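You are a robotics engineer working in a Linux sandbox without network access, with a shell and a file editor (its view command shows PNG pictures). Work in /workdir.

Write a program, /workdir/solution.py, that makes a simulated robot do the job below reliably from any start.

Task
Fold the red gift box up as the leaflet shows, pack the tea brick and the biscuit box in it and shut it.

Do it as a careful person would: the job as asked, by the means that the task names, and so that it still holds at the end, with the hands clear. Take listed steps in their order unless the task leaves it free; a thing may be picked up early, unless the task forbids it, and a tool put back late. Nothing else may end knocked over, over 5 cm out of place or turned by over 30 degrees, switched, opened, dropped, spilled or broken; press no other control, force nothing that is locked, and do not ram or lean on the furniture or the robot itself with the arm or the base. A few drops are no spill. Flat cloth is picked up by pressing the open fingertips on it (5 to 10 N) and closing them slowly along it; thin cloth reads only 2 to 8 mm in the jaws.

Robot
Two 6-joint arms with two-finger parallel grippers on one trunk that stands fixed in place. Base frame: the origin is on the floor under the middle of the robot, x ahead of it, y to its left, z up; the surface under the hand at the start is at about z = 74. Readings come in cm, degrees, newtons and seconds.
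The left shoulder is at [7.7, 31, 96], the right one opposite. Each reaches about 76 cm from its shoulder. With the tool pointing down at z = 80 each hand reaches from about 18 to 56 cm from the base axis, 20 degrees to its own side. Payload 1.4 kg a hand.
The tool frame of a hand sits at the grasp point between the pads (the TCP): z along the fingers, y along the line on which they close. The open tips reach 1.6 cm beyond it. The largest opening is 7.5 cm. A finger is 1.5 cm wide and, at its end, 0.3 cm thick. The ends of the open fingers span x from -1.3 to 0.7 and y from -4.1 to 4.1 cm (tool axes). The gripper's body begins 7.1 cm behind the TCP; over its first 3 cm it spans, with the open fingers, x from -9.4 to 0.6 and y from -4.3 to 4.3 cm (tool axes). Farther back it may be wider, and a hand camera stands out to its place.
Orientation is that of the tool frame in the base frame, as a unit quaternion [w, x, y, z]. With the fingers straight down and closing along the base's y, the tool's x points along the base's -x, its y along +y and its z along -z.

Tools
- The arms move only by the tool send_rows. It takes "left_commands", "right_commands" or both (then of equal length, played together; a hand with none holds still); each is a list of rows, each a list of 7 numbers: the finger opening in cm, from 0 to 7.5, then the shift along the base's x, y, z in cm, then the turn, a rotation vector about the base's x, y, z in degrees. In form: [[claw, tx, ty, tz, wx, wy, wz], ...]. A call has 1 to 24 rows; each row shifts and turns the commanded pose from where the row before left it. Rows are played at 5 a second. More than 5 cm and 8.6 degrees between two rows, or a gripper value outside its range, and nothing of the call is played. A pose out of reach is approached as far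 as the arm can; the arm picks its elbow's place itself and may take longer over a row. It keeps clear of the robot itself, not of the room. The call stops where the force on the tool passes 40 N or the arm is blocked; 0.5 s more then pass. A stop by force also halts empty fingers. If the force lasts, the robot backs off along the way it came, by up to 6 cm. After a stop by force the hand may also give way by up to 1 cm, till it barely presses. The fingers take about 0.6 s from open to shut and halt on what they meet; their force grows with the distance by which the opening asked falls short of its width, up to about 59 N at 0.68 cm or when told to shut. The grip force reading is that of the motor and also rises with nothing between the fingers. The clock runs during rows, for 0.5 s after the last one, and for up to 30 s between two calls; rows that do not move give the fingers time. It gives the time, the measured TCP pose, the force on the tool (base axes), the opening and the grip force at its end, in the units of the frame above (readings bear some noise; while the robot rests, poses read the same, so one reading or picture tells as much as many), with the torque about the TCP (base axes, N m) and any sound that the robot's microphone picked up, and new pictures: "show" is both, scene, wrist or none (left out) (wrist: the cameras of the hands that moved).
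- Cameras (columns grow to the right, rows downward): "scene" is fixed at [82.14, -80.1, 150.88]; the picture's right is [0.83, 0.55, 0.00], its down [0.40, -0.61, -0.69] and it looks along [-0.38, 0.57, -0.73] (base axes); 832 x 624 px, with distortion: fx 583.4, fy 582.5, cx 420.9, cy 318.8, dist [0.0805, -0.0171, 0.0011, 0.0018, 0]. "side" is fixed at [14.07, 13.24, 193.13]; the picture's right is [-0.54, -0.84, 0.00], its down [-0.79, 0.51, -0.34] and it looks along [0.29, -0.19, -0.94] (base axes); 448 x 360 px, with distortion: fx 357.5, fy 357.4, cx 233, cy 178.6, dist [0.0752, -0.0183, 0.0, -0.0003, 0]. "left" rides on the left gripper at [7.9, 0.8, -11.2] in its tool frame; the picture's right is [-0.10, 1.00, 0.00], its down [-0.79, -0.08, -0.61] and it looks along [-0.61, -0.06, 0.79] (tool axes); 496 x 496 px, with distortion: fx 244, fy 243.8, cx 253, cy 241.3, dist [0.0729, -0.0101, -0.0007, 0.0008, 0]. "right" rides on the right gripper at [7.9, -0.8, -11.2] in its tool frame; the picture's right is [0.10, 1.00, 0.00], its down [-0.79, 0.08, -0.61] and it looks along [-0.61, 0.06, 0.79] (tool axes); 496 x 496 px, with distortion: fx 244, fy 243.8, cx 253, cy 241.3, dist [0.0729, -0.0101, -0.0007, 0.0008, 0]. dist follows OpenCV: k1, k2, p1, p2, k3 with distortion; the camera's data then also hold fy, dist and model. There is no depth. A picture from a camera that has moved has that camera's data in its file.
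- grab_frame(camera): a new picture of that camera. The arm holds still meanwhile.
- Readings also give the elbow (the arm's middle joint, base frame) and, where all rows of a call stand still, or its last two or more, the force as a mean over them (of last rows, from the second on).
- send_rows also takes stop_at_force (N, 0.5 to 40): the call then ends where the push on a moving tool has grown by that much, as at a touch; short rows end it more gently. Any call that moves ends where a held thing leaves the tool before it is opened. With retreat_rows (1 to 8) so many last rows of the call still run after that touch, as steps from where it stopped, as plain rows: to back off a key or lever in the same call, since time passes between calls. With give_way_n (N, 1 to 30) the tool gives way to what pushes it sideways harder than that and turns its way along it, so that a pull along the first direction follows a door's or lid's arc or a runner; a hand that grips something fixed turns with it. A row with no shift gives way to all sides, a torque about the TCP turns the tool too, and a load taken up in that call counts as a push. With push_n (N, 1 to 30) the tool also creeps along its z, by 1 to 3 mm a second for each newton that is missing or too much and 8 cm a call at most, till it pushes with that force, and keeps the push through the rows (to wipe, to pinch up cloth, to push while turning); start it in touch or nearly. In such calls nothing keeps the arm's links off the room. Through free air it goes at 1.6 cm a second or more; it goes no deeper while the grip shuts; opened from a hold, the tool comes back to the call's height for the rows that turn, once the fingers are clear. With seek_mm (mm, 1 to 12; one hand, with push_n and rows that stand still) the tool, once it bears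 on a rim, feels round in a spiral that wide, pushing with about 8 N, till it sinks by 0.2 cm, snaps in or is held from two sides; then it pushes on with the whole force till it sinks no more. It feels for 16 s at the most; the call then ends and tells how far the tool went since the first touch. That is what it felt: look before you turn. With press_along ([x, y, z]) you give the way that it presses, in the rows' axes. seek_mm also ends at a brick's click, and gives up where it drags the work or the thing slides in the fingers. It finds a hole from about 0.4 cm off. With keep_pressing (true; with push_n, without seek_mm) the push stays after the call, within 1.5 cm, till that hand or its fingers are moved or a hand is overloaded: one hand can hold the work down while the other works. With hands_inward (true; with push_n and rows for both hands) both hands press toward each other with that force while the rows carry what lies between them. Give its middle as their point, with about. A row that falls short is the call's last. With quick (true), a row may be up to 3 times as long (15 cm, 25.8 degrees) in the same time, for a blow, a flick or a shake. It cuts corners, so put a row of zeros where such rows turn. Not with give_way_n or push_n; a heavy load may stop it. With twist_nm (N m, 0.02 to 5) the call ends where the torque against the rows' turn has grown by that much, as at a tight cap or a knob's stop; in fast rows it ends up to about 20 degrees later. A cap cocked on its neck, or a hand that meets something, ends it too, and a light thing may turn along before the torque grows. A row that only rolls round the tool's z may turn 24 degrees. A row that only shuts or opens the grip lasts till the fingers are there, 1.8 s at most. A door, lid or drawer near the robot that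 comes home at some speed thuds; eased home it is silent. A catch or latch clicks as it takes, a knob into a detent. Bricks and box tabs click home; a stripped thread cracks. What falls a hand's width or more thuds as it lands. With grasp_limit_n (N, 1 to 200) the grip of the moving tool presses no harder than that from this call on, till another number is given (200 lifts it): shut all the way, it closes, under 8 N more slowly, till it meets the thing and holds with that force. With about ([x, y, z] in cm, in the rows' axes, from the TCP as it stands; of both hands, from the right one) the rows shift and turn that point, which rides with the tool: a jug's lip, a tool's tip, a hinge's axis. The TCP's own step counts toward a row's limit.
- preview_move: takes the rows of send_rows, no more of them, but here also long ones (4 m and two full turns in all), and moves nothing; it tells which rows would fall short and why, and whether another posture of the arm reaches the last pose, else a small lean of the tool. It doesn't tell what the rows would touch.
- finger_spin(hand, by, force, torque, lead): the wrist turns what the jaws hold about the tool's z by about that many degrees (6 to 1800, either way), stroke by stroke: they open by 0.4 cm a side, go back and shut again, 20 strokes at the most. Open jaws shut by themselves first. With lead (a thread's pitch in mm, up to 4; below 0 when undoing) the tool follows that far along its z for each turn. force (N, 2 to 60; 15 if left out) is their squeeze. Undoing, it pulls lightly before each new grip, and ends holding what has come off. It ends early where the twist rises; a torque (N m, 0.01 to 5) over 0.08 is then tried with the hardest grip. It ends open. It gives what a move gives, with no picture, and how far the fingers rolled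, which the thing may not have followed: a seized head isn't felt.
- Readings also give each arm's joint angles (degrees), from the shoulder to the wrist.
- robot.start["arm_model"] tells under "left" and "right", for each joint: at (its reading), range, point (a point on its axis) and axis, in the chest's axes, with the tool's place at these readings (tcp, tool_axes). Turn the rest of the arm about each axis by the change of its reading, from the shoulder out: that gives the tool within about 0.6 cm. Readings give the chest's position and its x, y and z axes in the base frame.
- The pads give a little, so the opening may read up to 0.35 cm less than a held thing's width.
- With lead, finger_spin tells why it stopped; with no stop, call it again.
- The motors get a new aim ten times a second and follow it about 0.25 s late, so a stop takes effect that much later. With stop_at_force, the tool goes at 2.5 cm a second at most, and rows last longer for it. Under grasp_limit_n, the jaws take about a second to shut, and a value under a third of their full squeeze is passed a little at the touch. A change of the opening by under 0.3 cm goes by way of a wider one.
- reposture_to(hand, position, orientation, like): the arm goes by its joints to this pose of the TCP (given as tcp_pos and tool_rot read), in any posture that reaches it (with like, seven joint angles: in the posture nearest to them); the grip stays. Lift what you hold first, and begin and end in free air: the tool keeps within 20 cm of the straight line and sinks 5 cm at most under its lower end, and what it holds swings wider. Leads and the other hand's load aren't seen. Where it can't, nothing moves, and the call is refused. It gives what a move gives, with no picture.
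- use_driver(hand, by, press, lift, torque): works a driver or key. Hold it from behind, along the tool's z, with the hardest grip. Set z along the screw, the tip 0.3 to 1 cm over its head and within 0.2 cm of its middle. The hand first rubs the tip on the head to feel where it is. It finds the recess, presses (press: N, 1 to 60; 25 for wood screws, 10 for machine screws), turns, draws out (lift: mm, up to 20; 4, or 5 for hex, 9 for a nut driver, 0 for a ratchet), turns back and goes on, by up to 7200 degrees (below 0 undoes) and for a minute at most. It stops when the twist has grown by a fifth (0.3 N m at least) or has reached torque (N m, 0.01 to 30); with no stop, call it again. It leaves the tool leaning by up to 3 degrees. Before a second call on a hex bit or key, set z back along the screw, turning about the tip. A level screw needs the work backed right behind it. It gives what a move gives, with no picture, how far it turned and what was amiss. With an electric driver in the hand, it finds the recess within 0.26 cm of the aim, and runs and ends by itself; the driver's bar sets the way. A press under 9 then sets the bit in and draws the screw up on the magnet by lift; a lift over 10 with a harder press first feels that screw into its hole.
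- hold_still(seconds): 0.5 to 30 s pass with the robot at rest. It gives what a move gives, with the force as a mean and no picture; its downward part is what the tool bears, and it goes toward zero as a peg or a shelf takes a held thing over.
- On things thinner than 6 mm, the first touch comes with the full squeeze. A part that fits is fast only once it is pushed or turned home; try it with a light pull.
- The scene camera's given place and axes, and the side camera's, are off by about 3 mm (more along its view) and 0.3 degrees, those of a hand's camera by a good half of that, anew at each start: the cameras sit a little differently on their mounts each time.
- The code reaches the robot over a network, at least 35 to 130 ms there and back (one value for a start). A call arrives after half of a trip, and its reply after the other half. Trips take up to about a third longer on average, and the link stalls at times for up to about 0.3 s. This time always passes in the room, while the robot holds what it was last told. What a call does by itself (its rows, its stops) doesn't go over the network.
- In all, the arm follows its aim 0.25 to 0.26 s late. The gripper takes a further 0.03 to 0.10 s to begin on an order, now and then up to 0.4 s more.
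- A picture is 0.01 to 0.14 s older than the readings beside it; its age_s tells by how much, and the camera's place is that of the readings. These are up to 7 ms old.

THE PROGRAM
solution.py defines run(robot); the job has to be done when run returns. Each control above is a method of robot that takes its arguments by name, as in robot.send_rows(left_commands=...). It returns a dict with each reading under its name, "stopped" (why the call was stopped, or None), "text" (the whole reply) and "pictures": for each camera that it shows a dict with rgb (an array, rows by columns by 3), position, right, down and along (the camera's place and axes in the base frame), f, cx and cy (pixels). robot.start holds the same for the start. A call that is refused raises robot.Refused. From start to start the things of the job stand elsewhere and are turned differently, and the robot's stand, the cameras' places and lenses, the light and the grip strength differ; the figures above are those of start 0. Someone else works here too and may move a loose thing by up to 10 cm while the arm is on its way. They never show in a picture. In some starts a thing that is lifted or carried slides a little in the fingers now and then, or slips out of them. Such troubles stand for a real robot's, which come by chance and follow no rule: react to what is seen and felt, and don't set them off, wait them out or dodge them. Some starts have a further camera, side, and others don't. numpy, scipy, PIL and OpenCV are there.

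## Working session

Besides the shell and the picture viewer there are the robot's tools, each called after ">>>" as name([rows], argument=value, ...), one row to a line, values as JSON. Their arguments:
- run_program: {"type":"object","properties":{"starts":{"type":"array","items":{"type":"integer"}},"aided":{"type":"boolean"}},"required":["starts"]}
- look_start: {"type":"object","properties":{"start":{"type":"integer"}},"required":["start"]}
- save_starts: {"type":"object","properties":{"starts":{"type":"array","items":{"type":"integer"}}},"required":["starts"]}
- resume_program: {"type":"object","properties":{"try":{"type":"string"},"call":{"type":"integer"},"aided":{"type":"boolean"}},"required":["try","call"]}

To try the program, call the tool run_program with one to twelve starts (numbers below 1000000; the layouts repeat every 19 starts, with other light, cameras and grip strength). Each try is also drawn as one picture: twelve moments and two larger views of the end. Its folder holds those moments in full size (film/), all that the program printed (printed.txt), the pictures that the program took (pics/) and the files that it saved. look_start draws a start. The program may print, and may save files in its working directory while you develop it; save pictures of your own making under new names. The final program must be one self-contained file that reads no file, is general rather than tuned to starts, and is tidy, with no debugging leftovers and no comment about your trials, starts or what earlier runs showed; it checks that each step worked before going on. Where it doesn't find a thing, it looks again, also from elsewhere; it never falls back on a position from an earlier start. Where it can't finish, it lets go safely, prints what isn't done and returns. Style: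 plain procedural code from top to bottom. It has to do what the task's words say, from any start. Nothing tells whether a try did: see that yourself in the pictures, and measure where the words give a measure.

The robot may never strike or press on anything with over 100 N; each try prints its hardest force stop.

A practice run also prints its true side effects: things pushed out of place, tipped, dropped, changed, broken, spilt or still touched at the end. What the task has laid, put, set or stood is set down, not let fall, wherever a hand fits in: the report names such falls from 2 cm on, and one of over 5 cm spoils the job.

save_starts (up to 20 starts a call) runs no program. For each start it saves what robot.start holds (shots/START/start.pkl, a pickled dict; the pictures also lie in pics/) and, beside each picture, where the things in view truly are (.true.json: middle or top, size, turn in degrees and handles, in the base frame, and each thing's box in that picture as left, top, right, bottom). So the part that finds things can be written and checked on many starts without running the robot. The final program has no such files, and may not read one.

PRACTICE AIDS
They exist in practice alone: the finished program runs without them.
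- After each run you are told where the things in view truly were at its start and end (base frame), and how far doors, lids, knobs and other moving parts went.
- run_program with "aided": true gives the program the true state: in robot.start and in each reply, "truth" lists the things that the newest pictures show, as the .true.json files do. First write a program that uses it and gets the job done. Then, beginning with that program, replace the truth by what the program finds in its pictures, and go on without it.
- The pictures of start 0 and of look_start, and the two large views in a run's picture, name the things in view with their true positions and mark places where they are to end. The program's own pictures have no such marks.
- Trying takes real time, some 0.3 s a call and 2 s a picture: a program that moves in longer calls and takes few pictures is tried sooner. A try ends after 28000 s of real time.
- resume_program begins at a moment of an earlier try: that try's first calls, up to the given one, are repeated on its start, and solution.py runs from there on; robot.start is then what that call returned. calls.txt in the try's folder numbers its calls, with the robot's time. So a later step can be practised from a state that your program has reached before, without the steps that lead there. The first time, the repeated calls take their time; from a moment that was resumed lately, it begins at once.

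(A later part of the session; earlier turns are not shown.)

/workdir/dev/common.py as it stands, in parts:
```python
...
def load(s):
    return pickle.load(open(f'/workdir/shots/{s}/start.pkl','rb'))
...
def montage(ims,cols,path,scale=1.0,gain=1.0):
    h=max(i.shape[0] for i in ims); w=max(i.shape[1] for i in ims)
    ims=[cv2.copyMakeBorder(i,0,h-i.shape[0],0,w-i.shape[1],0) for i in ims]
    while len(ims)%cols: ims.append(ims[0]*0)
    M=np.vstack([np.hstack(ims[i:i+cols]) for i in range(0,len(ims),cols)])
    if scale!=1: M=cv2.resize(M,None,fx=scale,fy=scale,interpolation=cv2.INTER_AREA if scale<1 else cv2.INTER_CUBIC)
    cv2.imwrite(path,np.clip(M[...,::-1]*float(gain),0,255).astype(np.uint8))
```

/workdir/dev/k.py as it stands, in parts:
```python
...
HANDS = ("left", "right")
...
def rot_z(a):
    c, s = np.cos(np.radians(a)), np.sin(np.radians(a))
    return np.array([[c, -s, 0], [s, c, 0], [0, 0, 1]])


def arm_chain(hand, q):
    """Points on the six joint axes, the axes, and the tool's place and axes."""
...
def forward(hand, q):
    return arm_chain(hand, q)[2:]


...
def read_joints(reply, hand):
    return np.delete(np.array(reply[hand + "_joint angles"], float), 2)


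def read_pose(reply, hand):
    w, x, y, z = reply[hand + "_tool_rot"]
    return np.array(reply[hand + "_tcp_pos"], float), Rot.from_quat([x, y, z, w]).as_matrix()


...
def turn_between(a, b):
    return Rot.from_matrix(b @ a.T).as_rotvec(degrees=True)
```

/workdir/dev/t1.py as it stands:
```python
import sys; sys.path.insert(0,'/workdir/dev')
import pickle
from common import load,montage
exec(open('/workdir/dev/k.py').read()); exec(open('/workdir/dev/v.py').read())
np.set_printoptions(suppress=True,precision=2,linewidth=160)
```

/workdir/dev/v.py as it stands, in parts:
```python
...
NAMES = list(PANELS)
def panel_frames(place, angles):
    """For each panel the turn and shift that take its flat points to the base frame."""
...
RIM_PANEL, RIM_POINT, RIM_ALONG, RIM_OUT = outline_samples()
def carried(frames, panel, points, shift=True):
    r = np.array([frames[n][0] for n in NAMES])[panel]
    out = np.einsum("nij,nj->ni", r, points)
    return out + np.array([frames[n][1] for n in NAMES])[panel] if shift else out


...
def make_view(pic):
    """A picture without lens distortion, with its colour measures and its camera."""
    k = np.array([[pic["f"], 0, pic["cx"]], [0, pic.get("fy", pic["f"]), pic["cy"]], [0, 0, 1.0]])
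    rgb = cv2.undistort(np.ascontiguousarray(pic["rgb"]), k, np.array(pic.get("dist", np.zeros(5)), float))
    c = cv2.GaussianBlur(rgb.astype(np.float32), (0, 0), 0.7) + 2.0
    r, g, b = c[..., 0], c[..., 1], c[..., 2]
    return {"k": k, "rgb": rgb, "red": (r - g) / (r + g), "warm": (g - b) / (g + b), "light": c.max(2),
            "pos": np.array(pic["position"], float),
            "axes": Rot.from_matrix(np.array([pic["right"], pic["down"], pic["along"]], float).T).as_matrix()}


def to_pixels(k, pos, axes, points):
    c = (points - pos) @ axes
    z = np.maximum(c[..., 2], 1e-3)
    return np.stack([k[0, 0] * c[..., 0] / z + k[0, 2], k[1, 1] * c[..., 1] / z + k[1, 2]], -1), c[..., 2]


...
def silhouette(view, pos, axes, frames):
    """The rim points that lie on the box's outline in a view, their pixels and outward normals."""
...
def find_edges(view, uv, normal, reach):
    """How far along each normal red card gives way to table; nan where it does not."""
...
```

```bash
cd /workdir; python3 - <<'EOF'
s=open('dev/v.py').read()
s=s.replace('''    return {"k": k, "rgb": rgb, "red": (r - g) / (r + g), "warm": (g - b) / (g + b), "light": c.max(2),
''','''    red, warm, light = (r - g) / (r + g), (g - b) / (g + b), c.max(2)
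    card = (red > 0.35) & (light > 45)
    seen = card.sum() > 300
    return {"k": k, "rgb": rgb, "red": red, "warm": warm, "light": light,
            "level": np.median(red[card]) - 0.16 if seen else 0.29,
            "warm level": np.median(warm[card]) + 0.035 if seen else 0.135, "dark level": 45.0,
''')
open('dev/v.py','w').write(s)
EOF
cat >> dev/t1.py <<'EOF'
def pnp(view,frames,reaches=(45,30,20,12,6,4,3,3)):
    pos,axes=view['pos'].copy(),view['axes'].copy()
    x=np.zeros(6)
    def cam(x): 
        R=Rot.from_rotvec(np.radians(x[3:])).as_matrix()
        piv=view['pos']+view['axes']@[0,0,0]
        return view['pos']+x[:3],R@view['axes']
    sig=np.array([1.5,1.5,1.5,4,4,4])
    for reach in reaches:
        idx,uv,n=silhouette(view,*cam(x),frames)
        d=find_edges(view,uv,n,reach); ok=np.isfinite(d)
        idx,uv,n,d=idx[ok],uv[ok],n[ok],d[ok]
        W=carried(frames,RIM_PANEL[idx],RIM_POINT[idx]); tgt=uv+n*d[:,None]
        res=lambda x: np.sum((to_pixels(view['k'],*cam(x),W)[0]-tgt)*n,1)
        for it in range(3):
            r=res(x); J=np.stack([(res(x+e*1e-3)-r)/1e-3 for e in np.eye(6)],1)
            sc=max(reach/4,0.7); w=1/(1+(r/sc)**2)/sc**2/4
            H=J.T@(J*w[:,None])+np.diag(1/sig**2)
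            x=x-np.linalg.solve(H,J.T@(w*r)+x/sig**2)
    r=res(x)
    return cam(x),H,idx,r,n,tgt,ok.mean()
def overlay(view,pos,axes,frames,col=(0,255,255)):
    im=view['rgb'].copy()
    idx,uv,n=silhouette(view,pos,axes,frames)
    for u in uv: im[int(round(u[1])),int(round(u[0]))]=col; cv2.circle(im,(int(round(u[0])),int(round(u[1]))),1,col,-1)
    return im
EOF
cat > dev/a1.py <<'EOF'
exec(open('dev/t1.py').read())
D=[];ims=[];RES=[]
for run in ('003_start18','003_start4','003_start12'):
    T,LOG=pickle.load(open(f'runs/{run}/log.pkl','rb')); b=T['red gift box']
    fr=panel_frames((*b['centre'][:2],b['yaw']+90),{})
    for L in LOG:
        for h,pic in L['r']['pictures'].items():
            v=make_view(pic); (pos,axes),H,idx,r,n,tgt,frac=pnp(v,fr)
            P,R=read_pose(L['r'],h)
            dR=axes@v['axes'].T; Pt=pos+dR@(P-v['pos'])
            sd=np.sqrt(np.diag(np.linalg.inv(H)))
            D.append(dict(run=run,h=h,q=read_joints(L['r'],h),qc=L['q'][h],q0=L['q0'][h],P=P,R=R,Pt=Pt,Rt=dR@R,H=H,pos=pos,axes=axes,vp=v['pos'],va=v['axes'],good=frac>0.4 and np.median(abs(r))<0.7))
            if run=='003_start18': print(h[0],len(r),'%.2f %.2f'%(frac,np.median(abs(r))),'dP',Pt-P,'dR',turn_between(R,dR@R),'tool',R.T@turn_between(R,dR@R))
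            if len(D)%7==0: ims.append(overlay(v,pos,axes,fr))
            W=carried(fr,RIM_PANEL[idx],RIM_POINT[idx]); O=carried(fr,RIM_PANEL[idx],RIM_OUT[idx],False)
            g=np.sum((to_pixels(v['k'],pos,axes,W+0.01*O)[0]-to_pixels(v['k'],pos,axes,W)[0])*n,1)/0.01
            if D[-1]['good']: RES+= [(i,-a/b_,b_) for i,a,b_ in zip(idx,r,g) if b_>5]
pickle.dump((D,RES),open('dev/pnp.pkl','wb'))
print(sum(d['good'] for d in D),len(D))
montage(ims[:12],4,'dev/m.png',scale=0.8,gain=1.2)
EOF
python3 dev/a1.py
```

```text
l 256 0.75 0.18 dP [0.04 0.54 0.35] dR [ 1.34  0.51 -1.28] tool [-1.    1.01  1.29]
l 231 0.69 0.30 dP [0.26 0.76 0.23] dR [ 1.45  0.14 -1.38] tool [-1.47  0.96  0.98]
l 207 0.67 0.20 dP [-0.18  0.64  0.12] dR [ 1.51  0.58 -1.32] tool [-1.17  1.04  1.38]
l 163 0.58 0.19 dP [0.08 0.47 0.27] dR [ 0.95  0.3  -1.48] tool [-1.08  0.57  1.3 ]
l 139 0.53 0.22 dP [-0.16  0.65  0.28] dR [ 1.73  0.28 -1.01] tool [-1.27  0.72  1.4 ]
l 201 0.75 0.16 dP [-0.    0.65  0.09] dR [ 1.82  0.62 -1.12] tool [0.27 1.39 1.72]
l 211 0.62 0.20 dP [0.43 0.53 0.4 ] dR [ 1.01  0.44 -1.57] tool [-0.16  1.47  1.23]
l 151 0.65 0.21 dP [-0.    0.67 -0.01] dR [ 1.57  0.44 -1.18] tool [-1.76  0.38  0.9 ]
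l 191 0.63 0.18 dP [0.52 0.62 0.45] dR [ 1.35  0.29 -1.2 ] tool [0.23 1.33 1.24]
l 208 0.61 0.22 dP [0.17 0.46 0.41] dR [ 1.08  0.42 -1.63] tool [-0.82  0.99  1.53]
l 267 0.79 0.18 dP [0.27 0.77 0.26] dR [ 1.33  0.88 -1.03] tool [0.93 1.37 0.92]
l 202 0.69 0.20 dP [0.03 0.68 0.36] dR [ 1.89  0.76 -1.09] tool [-0.76  1.39  1.69]
l 263 0.78 0.24 dP [0.1  0.66 0.18] dR [ 1.39  0.05 -1.51] tool [-1.2   1.21  1.15]
l 274 0.79 0.24 dP [-0.11  0.29  0.15] dR [ 1.4   0.2  -1.51] tool [-1.81  0.    1.01]
r 238 0.77 0.22 dP [-0.27 -1.47  0.42] dR [ 0.05  4.08 -1.81] tool [-2.02  3.49  1.92]
r 130 0.73 0.29 dP [ 0.33 -1.8   0.12] dR [-0.59  4.94 -2.16] tool [-4.18 -1.21  3.23]
r 161 0.63 0.32 dP [ 0.55 -1.86 -0.49] dR [-1.43  4.71 -1.69] tool [-5.09 -1.02  0.29]
r 262 0.78 0.28 dP [ 0.09 -1.48  0.22] dR [-1.85  3.65 -2.06] tool [1.37 4.21 1.2 ]
r 202 0.73 0.21 dP [-0.23 -1.07  0.32] dR [-0.77  3.99 -1.89] tool [-0.    4.36  1.04]
r 237 0.74 0.25 dP [-0.5  -1.15 -0.23] dR [-0.24  4.38 -0.99] tool [-0.81  4.04  1.8 ]
r 236 0.75 0.20 dP [ 0.15 -1.64  0.24] dR [-0.94  4.13 -2.1 ] tool [-3.6   2.83  1.18]
r 178 0.74 0.23 dP [-0.09 -1.5   0.1 ] dR [-0.61  4.74 -1.65] tool [-4.6   0.11  2.09]
r 208 0.72 0.19 dP [-0.45 -1.33 -0.  ] dR [-0.16  4.33 -1.16] tool [-2.35  3.78  0.51]
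r 224 0.66 0.27 dP [-0.08 -0.84  0.85] dR [ 0.34  4.03 -1.86] tool [-1.57  3.07  2.82]
r 174 0.60 0.27 dP [ 0.03 -1.26  0.62] dR [-0.34  4.3  -2.17] tool [-2.45  2.41  3.39]
r 169 0.63 0.24 dP [ 0.44 -1.68  0.46] dR [-1.74  3.7  -2.24] tool [-2.23  3.87  1.34]
r 172 0.63 0.20 dP [ 0.22 -1.52  0.5 ] dR [-1.64  3.73 -1.92] tool [-2.3   3.72  1.06]
r 74 0.51 0.25 dP [ 0.83 -1.93  0.71] dR [-2.07  3.61 -2.46] tool [-3.76  2.17  2.12]
84 84
```

View /workdir/dev/m.png

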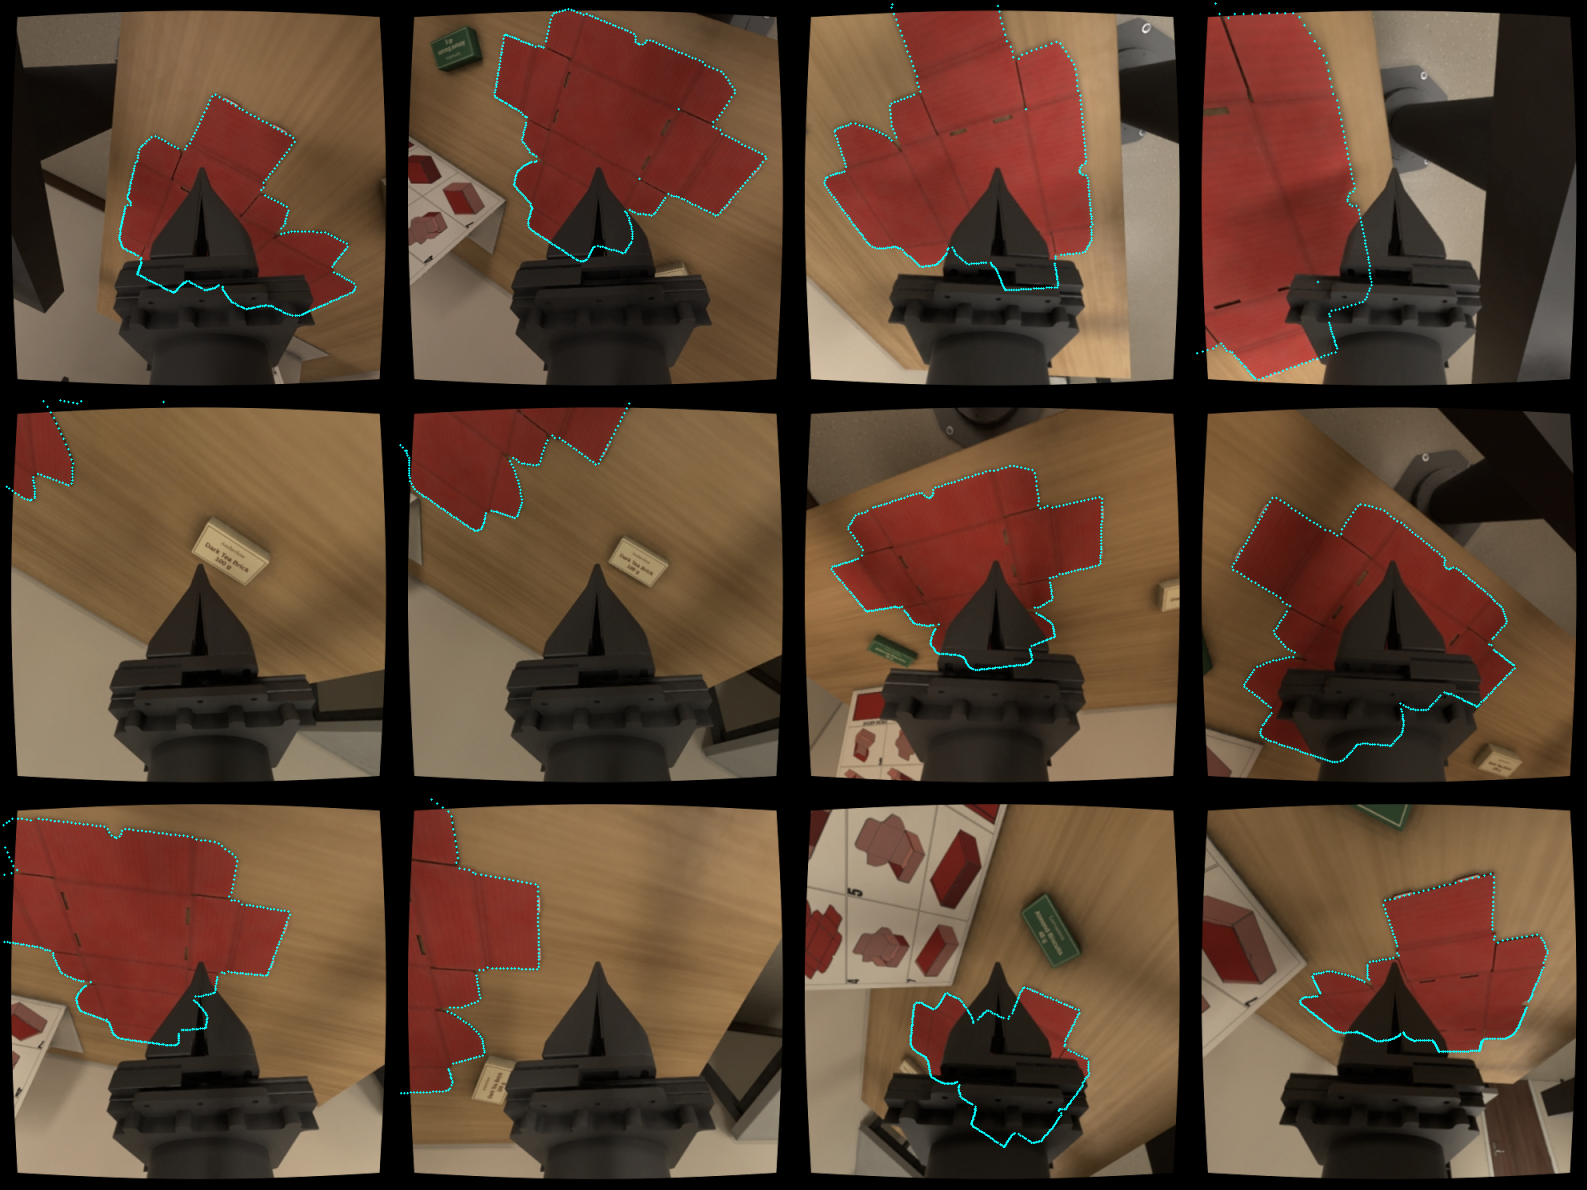

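```bash
cd /workdir; cat > dev/a2.py <<'EOF'
exec(open('dev/t1.py').read())
from scipy.optimize import least_squares
D,RES=pickle.load(open('dev/pnp.pkl','rb'))
runs=sorted(set(d['run'] for d in D))
def grav(h,q):
    P,A,tcp,R=arm_chain(h,q)
    pts=[(1,(P[1]+P[2])/2,1.3),(2,(P[2]+P[3])/2,1.0),(3,(P[3]+P[4])/2,0.45),(4,P[4]+R[:,2]*1,0.4),(5,P[4]+R[:,2]*7+R[:,0]*1,0.7)]
    return np.array([sum(np.cross(p-P[j],[0,0,-9.81*m])@A[j]/100 for k,p,m in pts if k>=j) for j in range(6)])
for d in D:
    d['g']=grav(d['h'],d['q']); d['L']=np.linalg.cholesky(d['H']+1e-9*np.eye(6)).T
    C=np.linalg.inv(d['H'])+np.diag([.03,.03,.03,.05,.05,.05])**2; d['L']=np.linalg.cholesky(np.linalg.inv(C)).T
    d['sg']=np.sign(d['qc']-d['q0'])
def fit(flex,back,mount=True,back2=False):
    keys=[(r,h) for r in runs for h in HANDS]
    def unpack(x):
        o=x[:36].reshape(6,6); m=x[36:72].reshape(6,6); b=x[72:81].reshape(3,3); return o,m,b,x[81:87],x[87:93],x[93:99]
    def res(x,raw=False):
        o,m,b,f,bl,b2=unpack(x); out=[]
        for d in D:
            i=keys.index((d['run'],d['h'])); bb=b[runs.index(d['run'])]
            dq=o[i]+flex*f*d['g']+back*bl*d['sg']+back2*b2*np.tanh(d['g']/0.1)
            p0,R0=forward(d['h'],d['q']); p1,R1=forward(d['h'],d['q']+dq)
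            cp=d['R'].T@(d['vp']-d['P'])+m[i,:3]; ca=Rot.from_rotvec(np.radians(m[i,3:])).as_matrix()@d['R'].T@d['va']
            Rt=R1@R0.T@d['R']; Pt=d['P']+p1-p0
            pos=Pt+Rt@cp; ax=Rt@ca
            c=np.array([40,0,74.]); Z=rot_z(bb[2]); pos=c+Z@(pos-c)+[bb[0],bb[1],0]; ax=Z@ax
            e=np.r_[pos-d['pos'],turn_between(d['axes'],ax)]
            if raw: out.append(np.r_[e[:3]+np.cross(np.radians(e[3:]),d['Pt']-d['pos']),e[3:]])
            else: out.append(d['L']@e)
        if raw: return np.array(out)
        return np.r_[np.concatenate(out),o.ravel()/3,(m/([.2]*3+[.25]*3)).ravel()*(1 if mount else 100),(b/[.04,.04,.3]).ravel(),f/3,bl/1,b2/1]
    s=least_squares(res,np.zeros(99),loss='soft_l1',f_scale=2)
    o,m,b,f,bl,b2=unpack(s.x); e=res(s.x,True)
    print('flex',flex,'back',back,back2,'cost %.0f'%s.cost,'mad',1.48*np.median(abs(e),0),'f',f,'bl',bl,'b2',b2)
    return o,m,b
fit(0,0); fit(1,0); fit(1,1); o,m,b=fit(1,1,True,True); print(o,'\n',m,'\n',b)
print(np.mean([d['g'] for d in D],0),np.std([d['g'] for d in D],0))
# friction lag
lag=np.array([(d['q']-d['qc'])*d['sg'] for d in D]); mv=np.array([abs(d['qc']-d['q0']) for d in D])
for r in runs:
  for h in HANDS:
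    k=np.array([d['run']==r and d['h']==h for d in D])
    print(r,h,np.array([np.median(lag[k&(mv[:,j]>3),j]) for j in range(6)]),np.array([np.std(lag[k&(mv[:,j]>3),j]) for j in range(6)]),np.mean([(d['q']-d['qc']) for d,kk in zip(D,k) if kk],0))
EOF
time python3 dev/a2.py
```

```text
flex 0 back 0 False cost 791 mad [0.09 0.12 0.08 0.17 0.26 0.21] f [0. 0. 0. 0. 0. 0.] bl [0. 0. 0. 0. 0. 0.] b2 [0. 0. 0. 0. 0. 0.]
flex 1 back 0 False cost 663 mad [0.07 0.1  0.07 0.15 0.14 0.2 ] f [ 0.    0.05 -0.05  0.86  0.64  3.73] bl [0. 0. 0. 0. 0. 0.] b2 [0. 0. 0. 0. 0. 0.]
flex 1 back 1 False cost 501 mad [0.07 0.06 0.07 0.16 0.15 0.11] f [-0.    0.04 -0.01  0.64  0.47  0.86] bl [-0.15 -0.06 -0.02 -0.04 -0.05 -0.06] b2 [0. 0. 0. 0. 0. 0.]
flex 1 back 1 True cost 481 mad [0.07 0.06 0.06 0.15 0.16 0.11] f [ 0.    0.04 -0.    0.26 -0.24  0.07] bl [-0.15 -0.06 -0.02 -0.04 -0.05 -0.06] b2 [-0.   -0.22  0.13  0.14  0.13  0.08]
[[-1.54 -0.47  0.93  1.31 -2.43  3.98]
 [-1.18 -0.22  0.27  1.7  -1.75  1.57]
 [ 0.55 -0.28  0.25  1.1   1.   -1.16]
 [-1.66  0.46 -0.69  4.06 -2.05  0.47]
 [-0.89 -1.17  0.8  -3.15 -2.5  -0.37]
 [ 0.74 -0.29 -0.41 -1.67  2.86  0.03]] 
 [[ 0.2   0.12  0.    0.03 -0.37 -0.05]
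 [ 0.25 -0.05 -0.15  0.05 -0.07  0.02]
 [ 0.34  0.05 -0.33 -0.06 -0.15 -0.  ]
 [ 0.43 -0.08 -0.17 -0.13 -0.38  0.02]
 [ 0.19  0.1  -0.   -0.13 -0.12 -0.02]
 [ 0.01  0.08 -0.25 -0.1  -0.37 -0.02]] 
 [[ 0.84  0.05  0.14]
 [ 0.95  0.13  0.37]
 [-0.76  0.29 -0.41]]
[ 0.    9.06  4.86  0.01  0.02 -0.  ] [0.   1.48 0.31 0.27 0.12 0.01]
003_start12 left [-21.94  -2.     6.3   -1.01   1.34  -0.53] [24.52 17.21 24.72 11.17  3.73 13.35] [-24.62 -16.01  20.3   -5.61  -1.61 -13.17]
003_start12 right [-22.3   -7.57  -4.67   1.36  -2.95 -13.18] [28.84 14.81 18.61 10.78  5.61 17.43] [-29.07 -12.58  12.83   1.65  -3.32 -17.08]
003_start18 left [13.58 -3.52 -1.51 -1.9  -1.21 -7.75] [15.77  7.37 11.09  4.09  2.61  9.61] [-15.5   -7.37   8.93  -0.56  -0.39  -9.55]
003_start18 right [-0.29 -0.93 -0.53 -0.38 -0.47 -0.43] [6.64 0.31 6.69 1.02 3.16 9.24] [ 3.55  0.1   2.47 -1.32  1.22  3.71]
003_start4 left [-30.54   1.63  -6.39  -3.67  -4.32 -18.53] [32.09 12.46 17.15 11.2   6.36 21.13] [-33.1  -11.64  12.41   3.37  -4.04 -20.98]
003_start4 right [-0.24 -0.76 -0.61 -0.44 -0.54 -0.44] [0.15 0.18 0.29 0.22 0.12 0.19] [-0.   -0.16  0.06 -0.11 -0.12  0.06]
real	3m34.680s
user	3m39.999s
sys	0m0.184s
```

```bash
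cd /workdir; python3 - <<'EOF'
exec(open('dev/t1.py').read())
for run in ('003_start18','003_start4','003_start12'):
    T,LOG=pickle.load(open(f'runs/{run}/log.pkl','rb'))
    prev={h:0 for h in HANDS}; k0=set(LOG[0]['r'])
    for i,L in enumerate(LOG):
        for h,q in L['q'].items():
            e=read_pose(L['r'],h)[0]-forward(h,q)[0]
            if np.linalg.norm(e-prev[h])>2: print(run,i,h,e,q,forward(h,q)[0],{k:L['r'][k] for k in L['r'] if k not in k0 and 'allow' not in k})
            prev[h]=e
EOF
```

```text
003_start18 1 left [ 3.34 10.58  1.56] [37.56 54.91 30.71 94.38 90.    7.56] [39.9  3.2 95. ] {'left hand out of reach, approached as far as the arm can': 'row 12 (row 12: joint 4 at its end (1 is at the shoulder); short by 3.8 cm and 2.0 degrees)'}
003_start18 16 left [ 14.05 -29.8   -0.15] [-27.84  10.84  97.24  71.92  90.   -27.84] [30. 45. 96.] {'left hand out of reach, approached as far as the arm can': 'row 1 (row 1: joint 4 at its end (1 is at the shoulder); short by 2.0 cm and 1.0 degrees)'}
003_start18 29 right [-15.31   8.35  -5.82] [ 30.07  51.31  44.    78.07  89.25 -25.53] [46.98 -8.21 91.86] {'right hand out of reach, approached as far as the arm can': 'row 1 (row 1: the arm would meet the other arm; short by 1.0 cm and 1.0 degrees)', 'the right forearm leant on something, up to 4 N': ''}
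003_start4 1 left [ 8.42 22.81  3.72] [ 46.23  65.48  13.76 100.76  90.    16.23] [36.07 -3.16 93.39] {'left hand out of reach, approached as far as the arm can': 'row 10 (row 10: joint 4 at its end (1 is at the shoulder); short by 2.4 cm and 1.0 degrees)'}
003_start4 15 left [10.85 23.21  2.6 ] [ 46.23  65.48  13.76 100.76  90.    16.23] [36.07 -3.16 93.39] {'left hand out of reach, approached as far as the arm can': 'row 4 (row 4: joint 4 at its end (1 is at the shoulder); short by 0.4 cm and 7.0 degrees)'}
003_start4 16 left [ 17.14 -24.59   0.16] [-27.84  10.84  97.24  71.92  90.   -27.84] [30. 45. 96.] {'left hand out of reach, approached as far as the arm can': 'row 1 (row 1: joint 4 at its end (1 is at the shoulder); short by 3.0 cm and 1.0 degrees)'}
003_start12 1 left [ 3.04 18.33  2.74] [ 32.51  64.39  13.76 101.85  90.     2.51] [43.14  6.11 94.28] {'left hand out of reach, approached as far as the arm can': 'row 9 (row 9: joint 4 at its end (1 is at the shoulder); short by 3.8 cm and 2.0 degrees)'}
003_start12 16 left [ 16.29 -20.2    0.05] [-27.84  10.84  97.24  71.92  90.   -27.84] [30. 45. 96.] {'left hand out of reach, approached as far as the arm can': 'row 1 (row 1: joint 4 at its end (1 is at the shoulder); short by 2.9 cm and 2.0 degrees)'}
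003_start12 17 right [  3.08 -20.5    3.25] [ 33.08  64.54  13.76 101.7   90.     3.08] [42.92 -5.66 94.16] {'right hand out of reach, approached as far as the arm can': 'row 8 (row 8: joint 4 at its end (1 is at the shoulder); short by 2.6 cm and 2.0 degrees)'}
003_start12 32 right [15.37 17.39  1.25] [-27.84  10.84  97.24  71.92  90.   -27.84] [ 30. -45.  96.] {'right hand out of reach, approached as far as the arm can': 'row 1 (row 1: joint 4 at its end (1 is at the shoulder); short by 0.8 cm and 1.0 degrees)'}
```

```bash
cd /workdir; cat > dev/a2.py <<'EOF'
exec(open('dev/t1.py').read())
D,RES=pickle.load(open('dev/pnp.pkl','rb'))
runs=sorted(set(d['run'] for d in D))
def grav(h,q):
    P,A,tcp,R=arm_chain(h,q)
    pts=[(1,(P[1]+P[2])/2,1.3),(2,(P[2]+P[3])/2,1.0),(3,(P[3]+P[4])/2,0.45),(4,P[4]+R[:,2]*1,0.4),(5,P[4]+R[:,2]*7+R[:,0]*1,0.7)]
    return np.array([sum(np.cross(p-P[j],[0,0,-9.81*m])@A[j]/100 for k,p,m in pts if k>=j) for j in range(6)])
prev={}
for d in D:
    d['g']=grav(d['h'],d['q'])
    C=np.linalg.inv(d['H'])+np.diag([.03,.03,.03,.05,.05,.05])**2; d['L']=np.linalg.cholesky(np.linalg.inv(C)).T
    k=d['run'],d['h']; d['sg']=np.tanh((d['q']-prev.get(k,d['q0']))/1.0); prev[k]=d['q']
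keys=[(r,h) for r in runs for h in HANDS]
def skew(v): return np.array([[0,-v[2],v[1]],[v[2],0,-v[0]],[-v[1],v[0],0]])
def fit(flex=0,back=0,back2=0,bt=1e-3,br=1e-3,show=False,mt=0.2):
    n=36+36+9+18+36; x=np.zeros(n); rad=np.pi/180
    sig=np.r_[[3]*36,([mt]*3+[.25]*3)*6,[.04,.04,.3]*3,[3*flex+1e-4]*6,[back+1e-4]*6,[back2+1e-4]*6,([bt]*3+[br]*3)*6]
    for it in range(6):
        H=np.diag(1/sig**2); g=x/sig**2; E=[]; cost=0.5*np.sum((x/sig)**2)
        for d in D:
            i=keys.index((d['run'],d['h'])); r=runs.index(d['run']); bb=x[72+3*r:75+3*r]; m=x[36+6*i:42+6*i]; B=x[99+6*i:105+6*i]
            tg=np.tanh(d['g']/0.1)
            dq=x[6*i:6*i+6]+x[81:87]*d['g']+x[87:93]*d['sg']+x[93:99]*tg
            p0,R0=forward(d['h'],d['q']); P,A,p1,R1=arm_chain(d['h'],d['q']+dq)
            cp=d['R'].T@(d['vp']-d['P'])+m[:3]; ca=Rot.from_rotvec(np.radians(m[3:])).as_matrix()@d['R'].T@d['va']
            Rt=R1@R0.T@d['R']; Pt=d['P']+p1-p0
            pos=Pt+Rt@cp; ax=Rt@ca
            Z=Rot.from_rotvec(np.radians(B[3:])).as_matrix(); pos=P[0]+Z@(pos-P[0])+B[:3]; ax=Z@ax
            c=np.array([40,0,74.]); Z=rot_z(bb[2]); pos=c+Z@(pos-c)+[bb[0],bb[1],0]; ax=Z@ax
            e=np.r_[pos-d['pos'],turn_between(d['axes'],ax)]
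            J=np.zeros((6,n)); Jq=np.vstack([np.cross(A,pos-P).T*rad,A.T])
            J[:,6*i:6*i+6]=Jq; J[:,81:87]=Jq*d['g']; J[:,87:93]=Jq*d['sg']; J[:,93:99]=Jq*tg
            J[:3,36+6*i:39+6*i]=Rt; J[3:,39+6*i:42+6*i]=Rt
            J[0,72+3*r]=J[1,73+3*r]=1; J[:3,74+3*r]=np.cross([0,0,rad],pos-c); J[5,74+3*r]=1
            J[:3,99+6*i:102+6*i]=np.eye(3); J[:3,102+6*i:105+6*i]=-skew(pos-P[0])*rad; J[3:,102+6*i:105+6*i]=np.eye(3)
            LJ=d['L']@J; Le=d['L']@e; w=1/np.sqrt(1+(Le/2)**2); cost+=np.sum(4*(np.sqrt(1+(Le/2)**2)-1))
            H+=LJ.T@(LJ*w[:,None]); g=g+LJ.T@(w*Le)
            E.append(np.r_[e[:3]+np.cross(np.radians(e[3:]),d['Pt']-d['pos']),e[3:]])
        x=x-np.linalg.solve(H,g)
    print(flex,back,back2,bt,br,'cost %.0f'%cost,'mad',1.48*np.median(np.abs(E),0),'f',x[81:87],'bl',x[87:93],'b2',x[93:99])
    if show: print(np.c_[x[:36].reshape(6,6),x[36:72].reshape(6,6)],'\n',x[99:].reshape(6,6),'\n',x[72:81])
fit(); fit(bt=2); fit(bt=2,br=2); fit(1,0,0,2); fit(0,1,0,2); fit(1,1,0,2,show=True);fit(1,1,1,2,2,show=True)
EOF
time python3 dev/a2.py
```

```text
0 0 0 0.001 0.001 cost 944 mad [0.13 0.15 0.12 0.23 0.26 0.19] f [ 0. -0.  0.  0. -0.  0.] bl [-0. -0.  0. -0. -0. -0.] b2 [0. 0. 0. 0. 0. 0.]
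0 0 0 2 0.001 cost 558 mad [0.09 0.11 0.06 0.17 0.29 0.23] f [0. 0. 0. 0. 0. 0.] bl [-0. -0.  0. -0. -0. -0.] b2 [ 0. -0.  0.  0.  0.  0.]
0 0 0 2 2 cost 455 mad [0.06 0.11 0.06 0.16 0.23 0.2 ] f [0. 0. 0. 0. 0. 0.] bl [-0. -0.  0. -0. -0. -0.] b2 [0. 0. 0. 0. 0. 0.]
1 0 0 2 0.001 cost 434 mad [0.07 0.1  0.08 0.19 0.16 0.21] f [ 0.    0.09 -0.14  0.83  0.71  3.39] bl [-0. -0.  0. -0. -0. -0.] b2 [ 0. -0.  0.  0.  0.  0.]
0 1 0 2 0.001 cost 303 mad [0.05 0.06 0.06 0.17 0.2  0.09] f [ 0.  0.  0.  0. -0.  0.] bl [-0.17 -0.07 -0.04 -0.1  -0.06 -0.06] b2 [ 0.  0. -0.  0.  0.  0.]
1 1 0 2 0.001 cost 230 mad [0.05 0.07 0.06 0.16 0.16 0.07] f [ 0.    0.08 -0.1   0.68  0.5   0.46] bl [-0.15 -0.1  -0.03 -0.04 -0.05 -0.05] b2 [ 0. -0.  0.  0.  0.  0.]
[[-0.94 -1.14  1.18  1.72 -2.49  4.69  0.15  0.06 -0.07 -0.03 -0.28 -0.03]
 [-0.53 -1.17  0.95  2.02 -1.79  2.05  0.22 -0.01 -0.2   0.07 -0.06  0.03]
 [ 0.45 -1.16  0.65  1.53  0.95 -0.91  0.3   0.02 -0.39 -0.06 -0.11  0.  ]
 [-1.09 -1.03  0.3   4.59 -2.09  0.63  0.43  0.01 -0.35 -0.12 -0.4   0.04]
 [-0.39 -0.61 -0.08 -2.9  -2.58 -0.19  0.2   0.08 -0.2  -0.16 -0.1  -0.02]
 [ 0.24 -1.05  0.25 -1.51  2.9  -0.04 -0.01  0.06 -0.26 -0.15 -0.35 -0.03]] 
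 [[ 0.85  0.57 -0.31  0.   -0.    0.  ]
 [ 1.13 -0.43 -0.33 -0.   -0.   -0.  ]
 [ 0.86  0.12 -0.39  0.   -0.   -0.  ]
 [ 1.51 -0.07 -0.67 -0.   -0.   -0.  ]
 [-1.02  0.76 -0.12  0.   -0.    0.  ]
 [-0.95  0.64 -0.12 -0.   -0.    0.  ]] 
 [ 0.    0.    0.01  0.    0.   -0.01 -0.    0.   -0.01]
1 1 1 2 2 cost 149 mad [0.04 0.06 0.04 0.11 0.12 0.07] f [ 0.    0.05 -0.04  0.34  0.12  0.12] bl [-0.14 -0.07 -0.01 -0.02 -0.02 -0.05] b2 [0.   0.05 0.02 0.12 0.17 0.12]
[[-0.65 -0.37  0.55  1.68 -2.67  4.69  0.13  0.06  0.05  0.01 -0.26 -0.05]
 [-0.28  0.77  0.06  1.98 -2.01  2.22  0.28 -0.02 -0.17 -0.01 -0.13  0.03]
 [ 0.34  0.07  0.27  1.3   0.68 -0.85  0.28  0.04 -0.33 -0.04 -0.04  0.01]
 [-0.72 -0.5   0.15  4.51 -2.46  0.69  0.43 -0.04 -0.34 -0.12 -0.41  0.03]
 [-0.34  0.67 -0.72 -2.82 -2.89 -0.24  0.2   0.1  -0.18 -0.23 -0.14 -0.01]
 [ 0.11 -0.14 -0.13 -1.61  2.86 -0.12 -0.01  0.07 -0.29 -0.1  -0.3  -0.03]] 
 [[ 0.69  0.62 -0.16  0.17 -0.37  0.29]
 [ 0.9  -0.52 -0.19 -0.33 -1.26 -0.12]
 [ 0.78  0.22 -0.24 -0.08 -0.92 -0.15]
 [ 1.54 -0.07 -0.66 -0.11 -0.65 -0.32]
 [-1.15  0.72 -0.07  0.06 -0.89  0.15]
 [-1.01  0.66 -0.11  0.27 -0.56  0.05]] 
 [ 0.    0.    0.    0.    0.   -0.   -0.    0.   -0.01]
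real	0m4.830s
user	0m4.916s
sys	0m0.096s
```

```bash
cd /workdir; cat > dev/a3.py <<'EOF'
exec(open('dev/t1.py').read())
D,RES=pickle.load(open('dev/pnp.pkl','rb'))
R=np.array(RES); idx=R[:,0].astype(int)
from collections import defaultdict
acc=defaultdict(list)
for (i,e,g) in RES:
    n=NAMES[RIM_PANEL[i]].replace('left ','').replace('right ',''); p=RIM_POINT[i]; o=RIM_OUT[i]
    acc[(n,round(o[0],1),round(abs(o[1]),1))].append((e,p[2]>0,p[0],abs(p[1]),g))
for k in sorted(acc):
    a=np.array(acc[k])
    if len(a)>30: print(k,len(a),'at %.1f %.1f'%(a[:,2].mean(),a[:,3].mean()),'top %.3f bot %.3f sd %.3f'%(np.median(a[a[:,1]>0,0]) if a[:,1].any() else 0,np.median(a[a[:,1]==0,0]) if not a[:,1].all() else 0,1.48*np.median(abs(a[:,0]-np.median(a[:,0])))))
EOF
python3 dev/a3.py
```

```text
('back ear', np.float64(-0.7), np.float64(0.7)) 35 at 6.5 14.7 top 0.002 bot 0.042 sd 0.031
('back ear', np.float64(-0.0), np.float64(1.0)) 611 at 8.7 15.0 top 0.022 bot 0.026 sd 0.023
('back ear', np.float64(0.9), np.float64(0.4)) 426 at 11.5 13.6 top -0.056 bot -0.048 sd 0.050
('back ear', np.float64(1.0), np.float64(0.0)) 227 at 12.2 11.3 top -0.047 bot 0.000 sd 0.053
('front', np.float64(-1.0), np.float64(0.0)) 1431 at -12.3 5.2 top 0.027 bot 0.029 sd 0.018
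('front', np.float64(-0.9), np.float64(0.4)) 149 at -11.5 0.4 top -0.083 bot -0.103 sd 0.034
('front', np.float64(-0.4), np.float64(0.9)) 134 at -12.0 0.9 top -0.129 bot -0.196 sd 0.063
('front ear', np.float64(-1.0), np.float64(0.0)) 387 at -12.2 10.9 top -0.052 bot -0.049 sd 0.068
('front ear', np.float64(-0.9), np.float64(0.4)) 424 at -11.5 13.6 top -0.081 bot -0.089 sd 0.043
('front ear', np.float64(0.0), np.float64(1.0)) 573 at -8.7 15.0 top 0.016 bot 0.002 sd 0.022
('front ear', np.float64(0.7), np.float64(0.7)) 54 at -6.5 14.7 top 0.074 bot 0.076 sd 0.017
('inner', np.float64(-1.0), np.float64(0.0)) 1028 at -5.5 20.0 top -0.012 bot -0.025 sd 0.029
('inner', np.float64(-0.0), np.float64(1.0)) 1297 at 0.2 23.3 top -0.013 bot 0.009 sd 0.043
('inner', np.float64(1.0), np.float64(0.0)) 1195 at 5.5 20.1 top -0.007 bot 0.002 sd 0.028
('outer', np.float64(-1.0), np.float64(0.0)) 234 at -6.0 15.6 top 0.083 bot 0.076 sd 0.023
('outer', np.float64(-0.0), np.float64(1.0)) 62 at 0.7 16.3 top 0.094 bot 0.189 sd 0.062
('outer', np.float64(1.0), np.float64(0.0)) 287 at 6.0 15.6 top 0.093 bot 0.088 sd 0.025
('top', np.float64(-1.0), np.float64(0.0)) 67 at -5.6 16.7 top 0.031 bot 0.027 sd 0.020
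('top', np.float64(1.0), np.float64(0.0)) 97 at 5.6 16.7 top 0.015 bot 0.048 sd 0.039
('tuck', np.float64(-0.0), np.float64(1.0)) 250 at 26.0 8.2 top -0.019 bot -0.023 sd 0.033
('tuck', np.float64(0.3), np.float64(1.0)) 66 at 28.3 8.1 top -0.043 bot -0.025 sd 0.032
('tuck', np.float64(0.7), np.float64(0.7)) 58 at 29.2 7.6 top -0.048 bot -0.036 sd 0.038
('tuck', np.float64(1.0), np.float64(0.0)) 73 at 29.8 2.8 top 0.002 bot 0.000 sd 0.021
('wing', np.float64(-0.9), np.float64(0.5)) 169 at 13.4 10.8 top -0.061 bot -0.091 sd 0.037
('wing', np.float64(-0.7), np.float64(0.7)) 418 at 14.6 12.1 top 0.005 bot -0.040 sd 0.049
('wing', np.float64(-0.5), np.float64(0.8)) 349 at 16.6 13.6 top 0.056 bot 0.007 sd 0.046
('wing', np.float64(-0.0), np.float64(1.0)) 379 at 19.5 14.3 top 0.006 bot 0.005 sd 0.024
('wing', np.float64(0.9), np.float64(0.3)) 318 at 22.3 11.6 top 0.000 bot 0.000 sd 0.027
```

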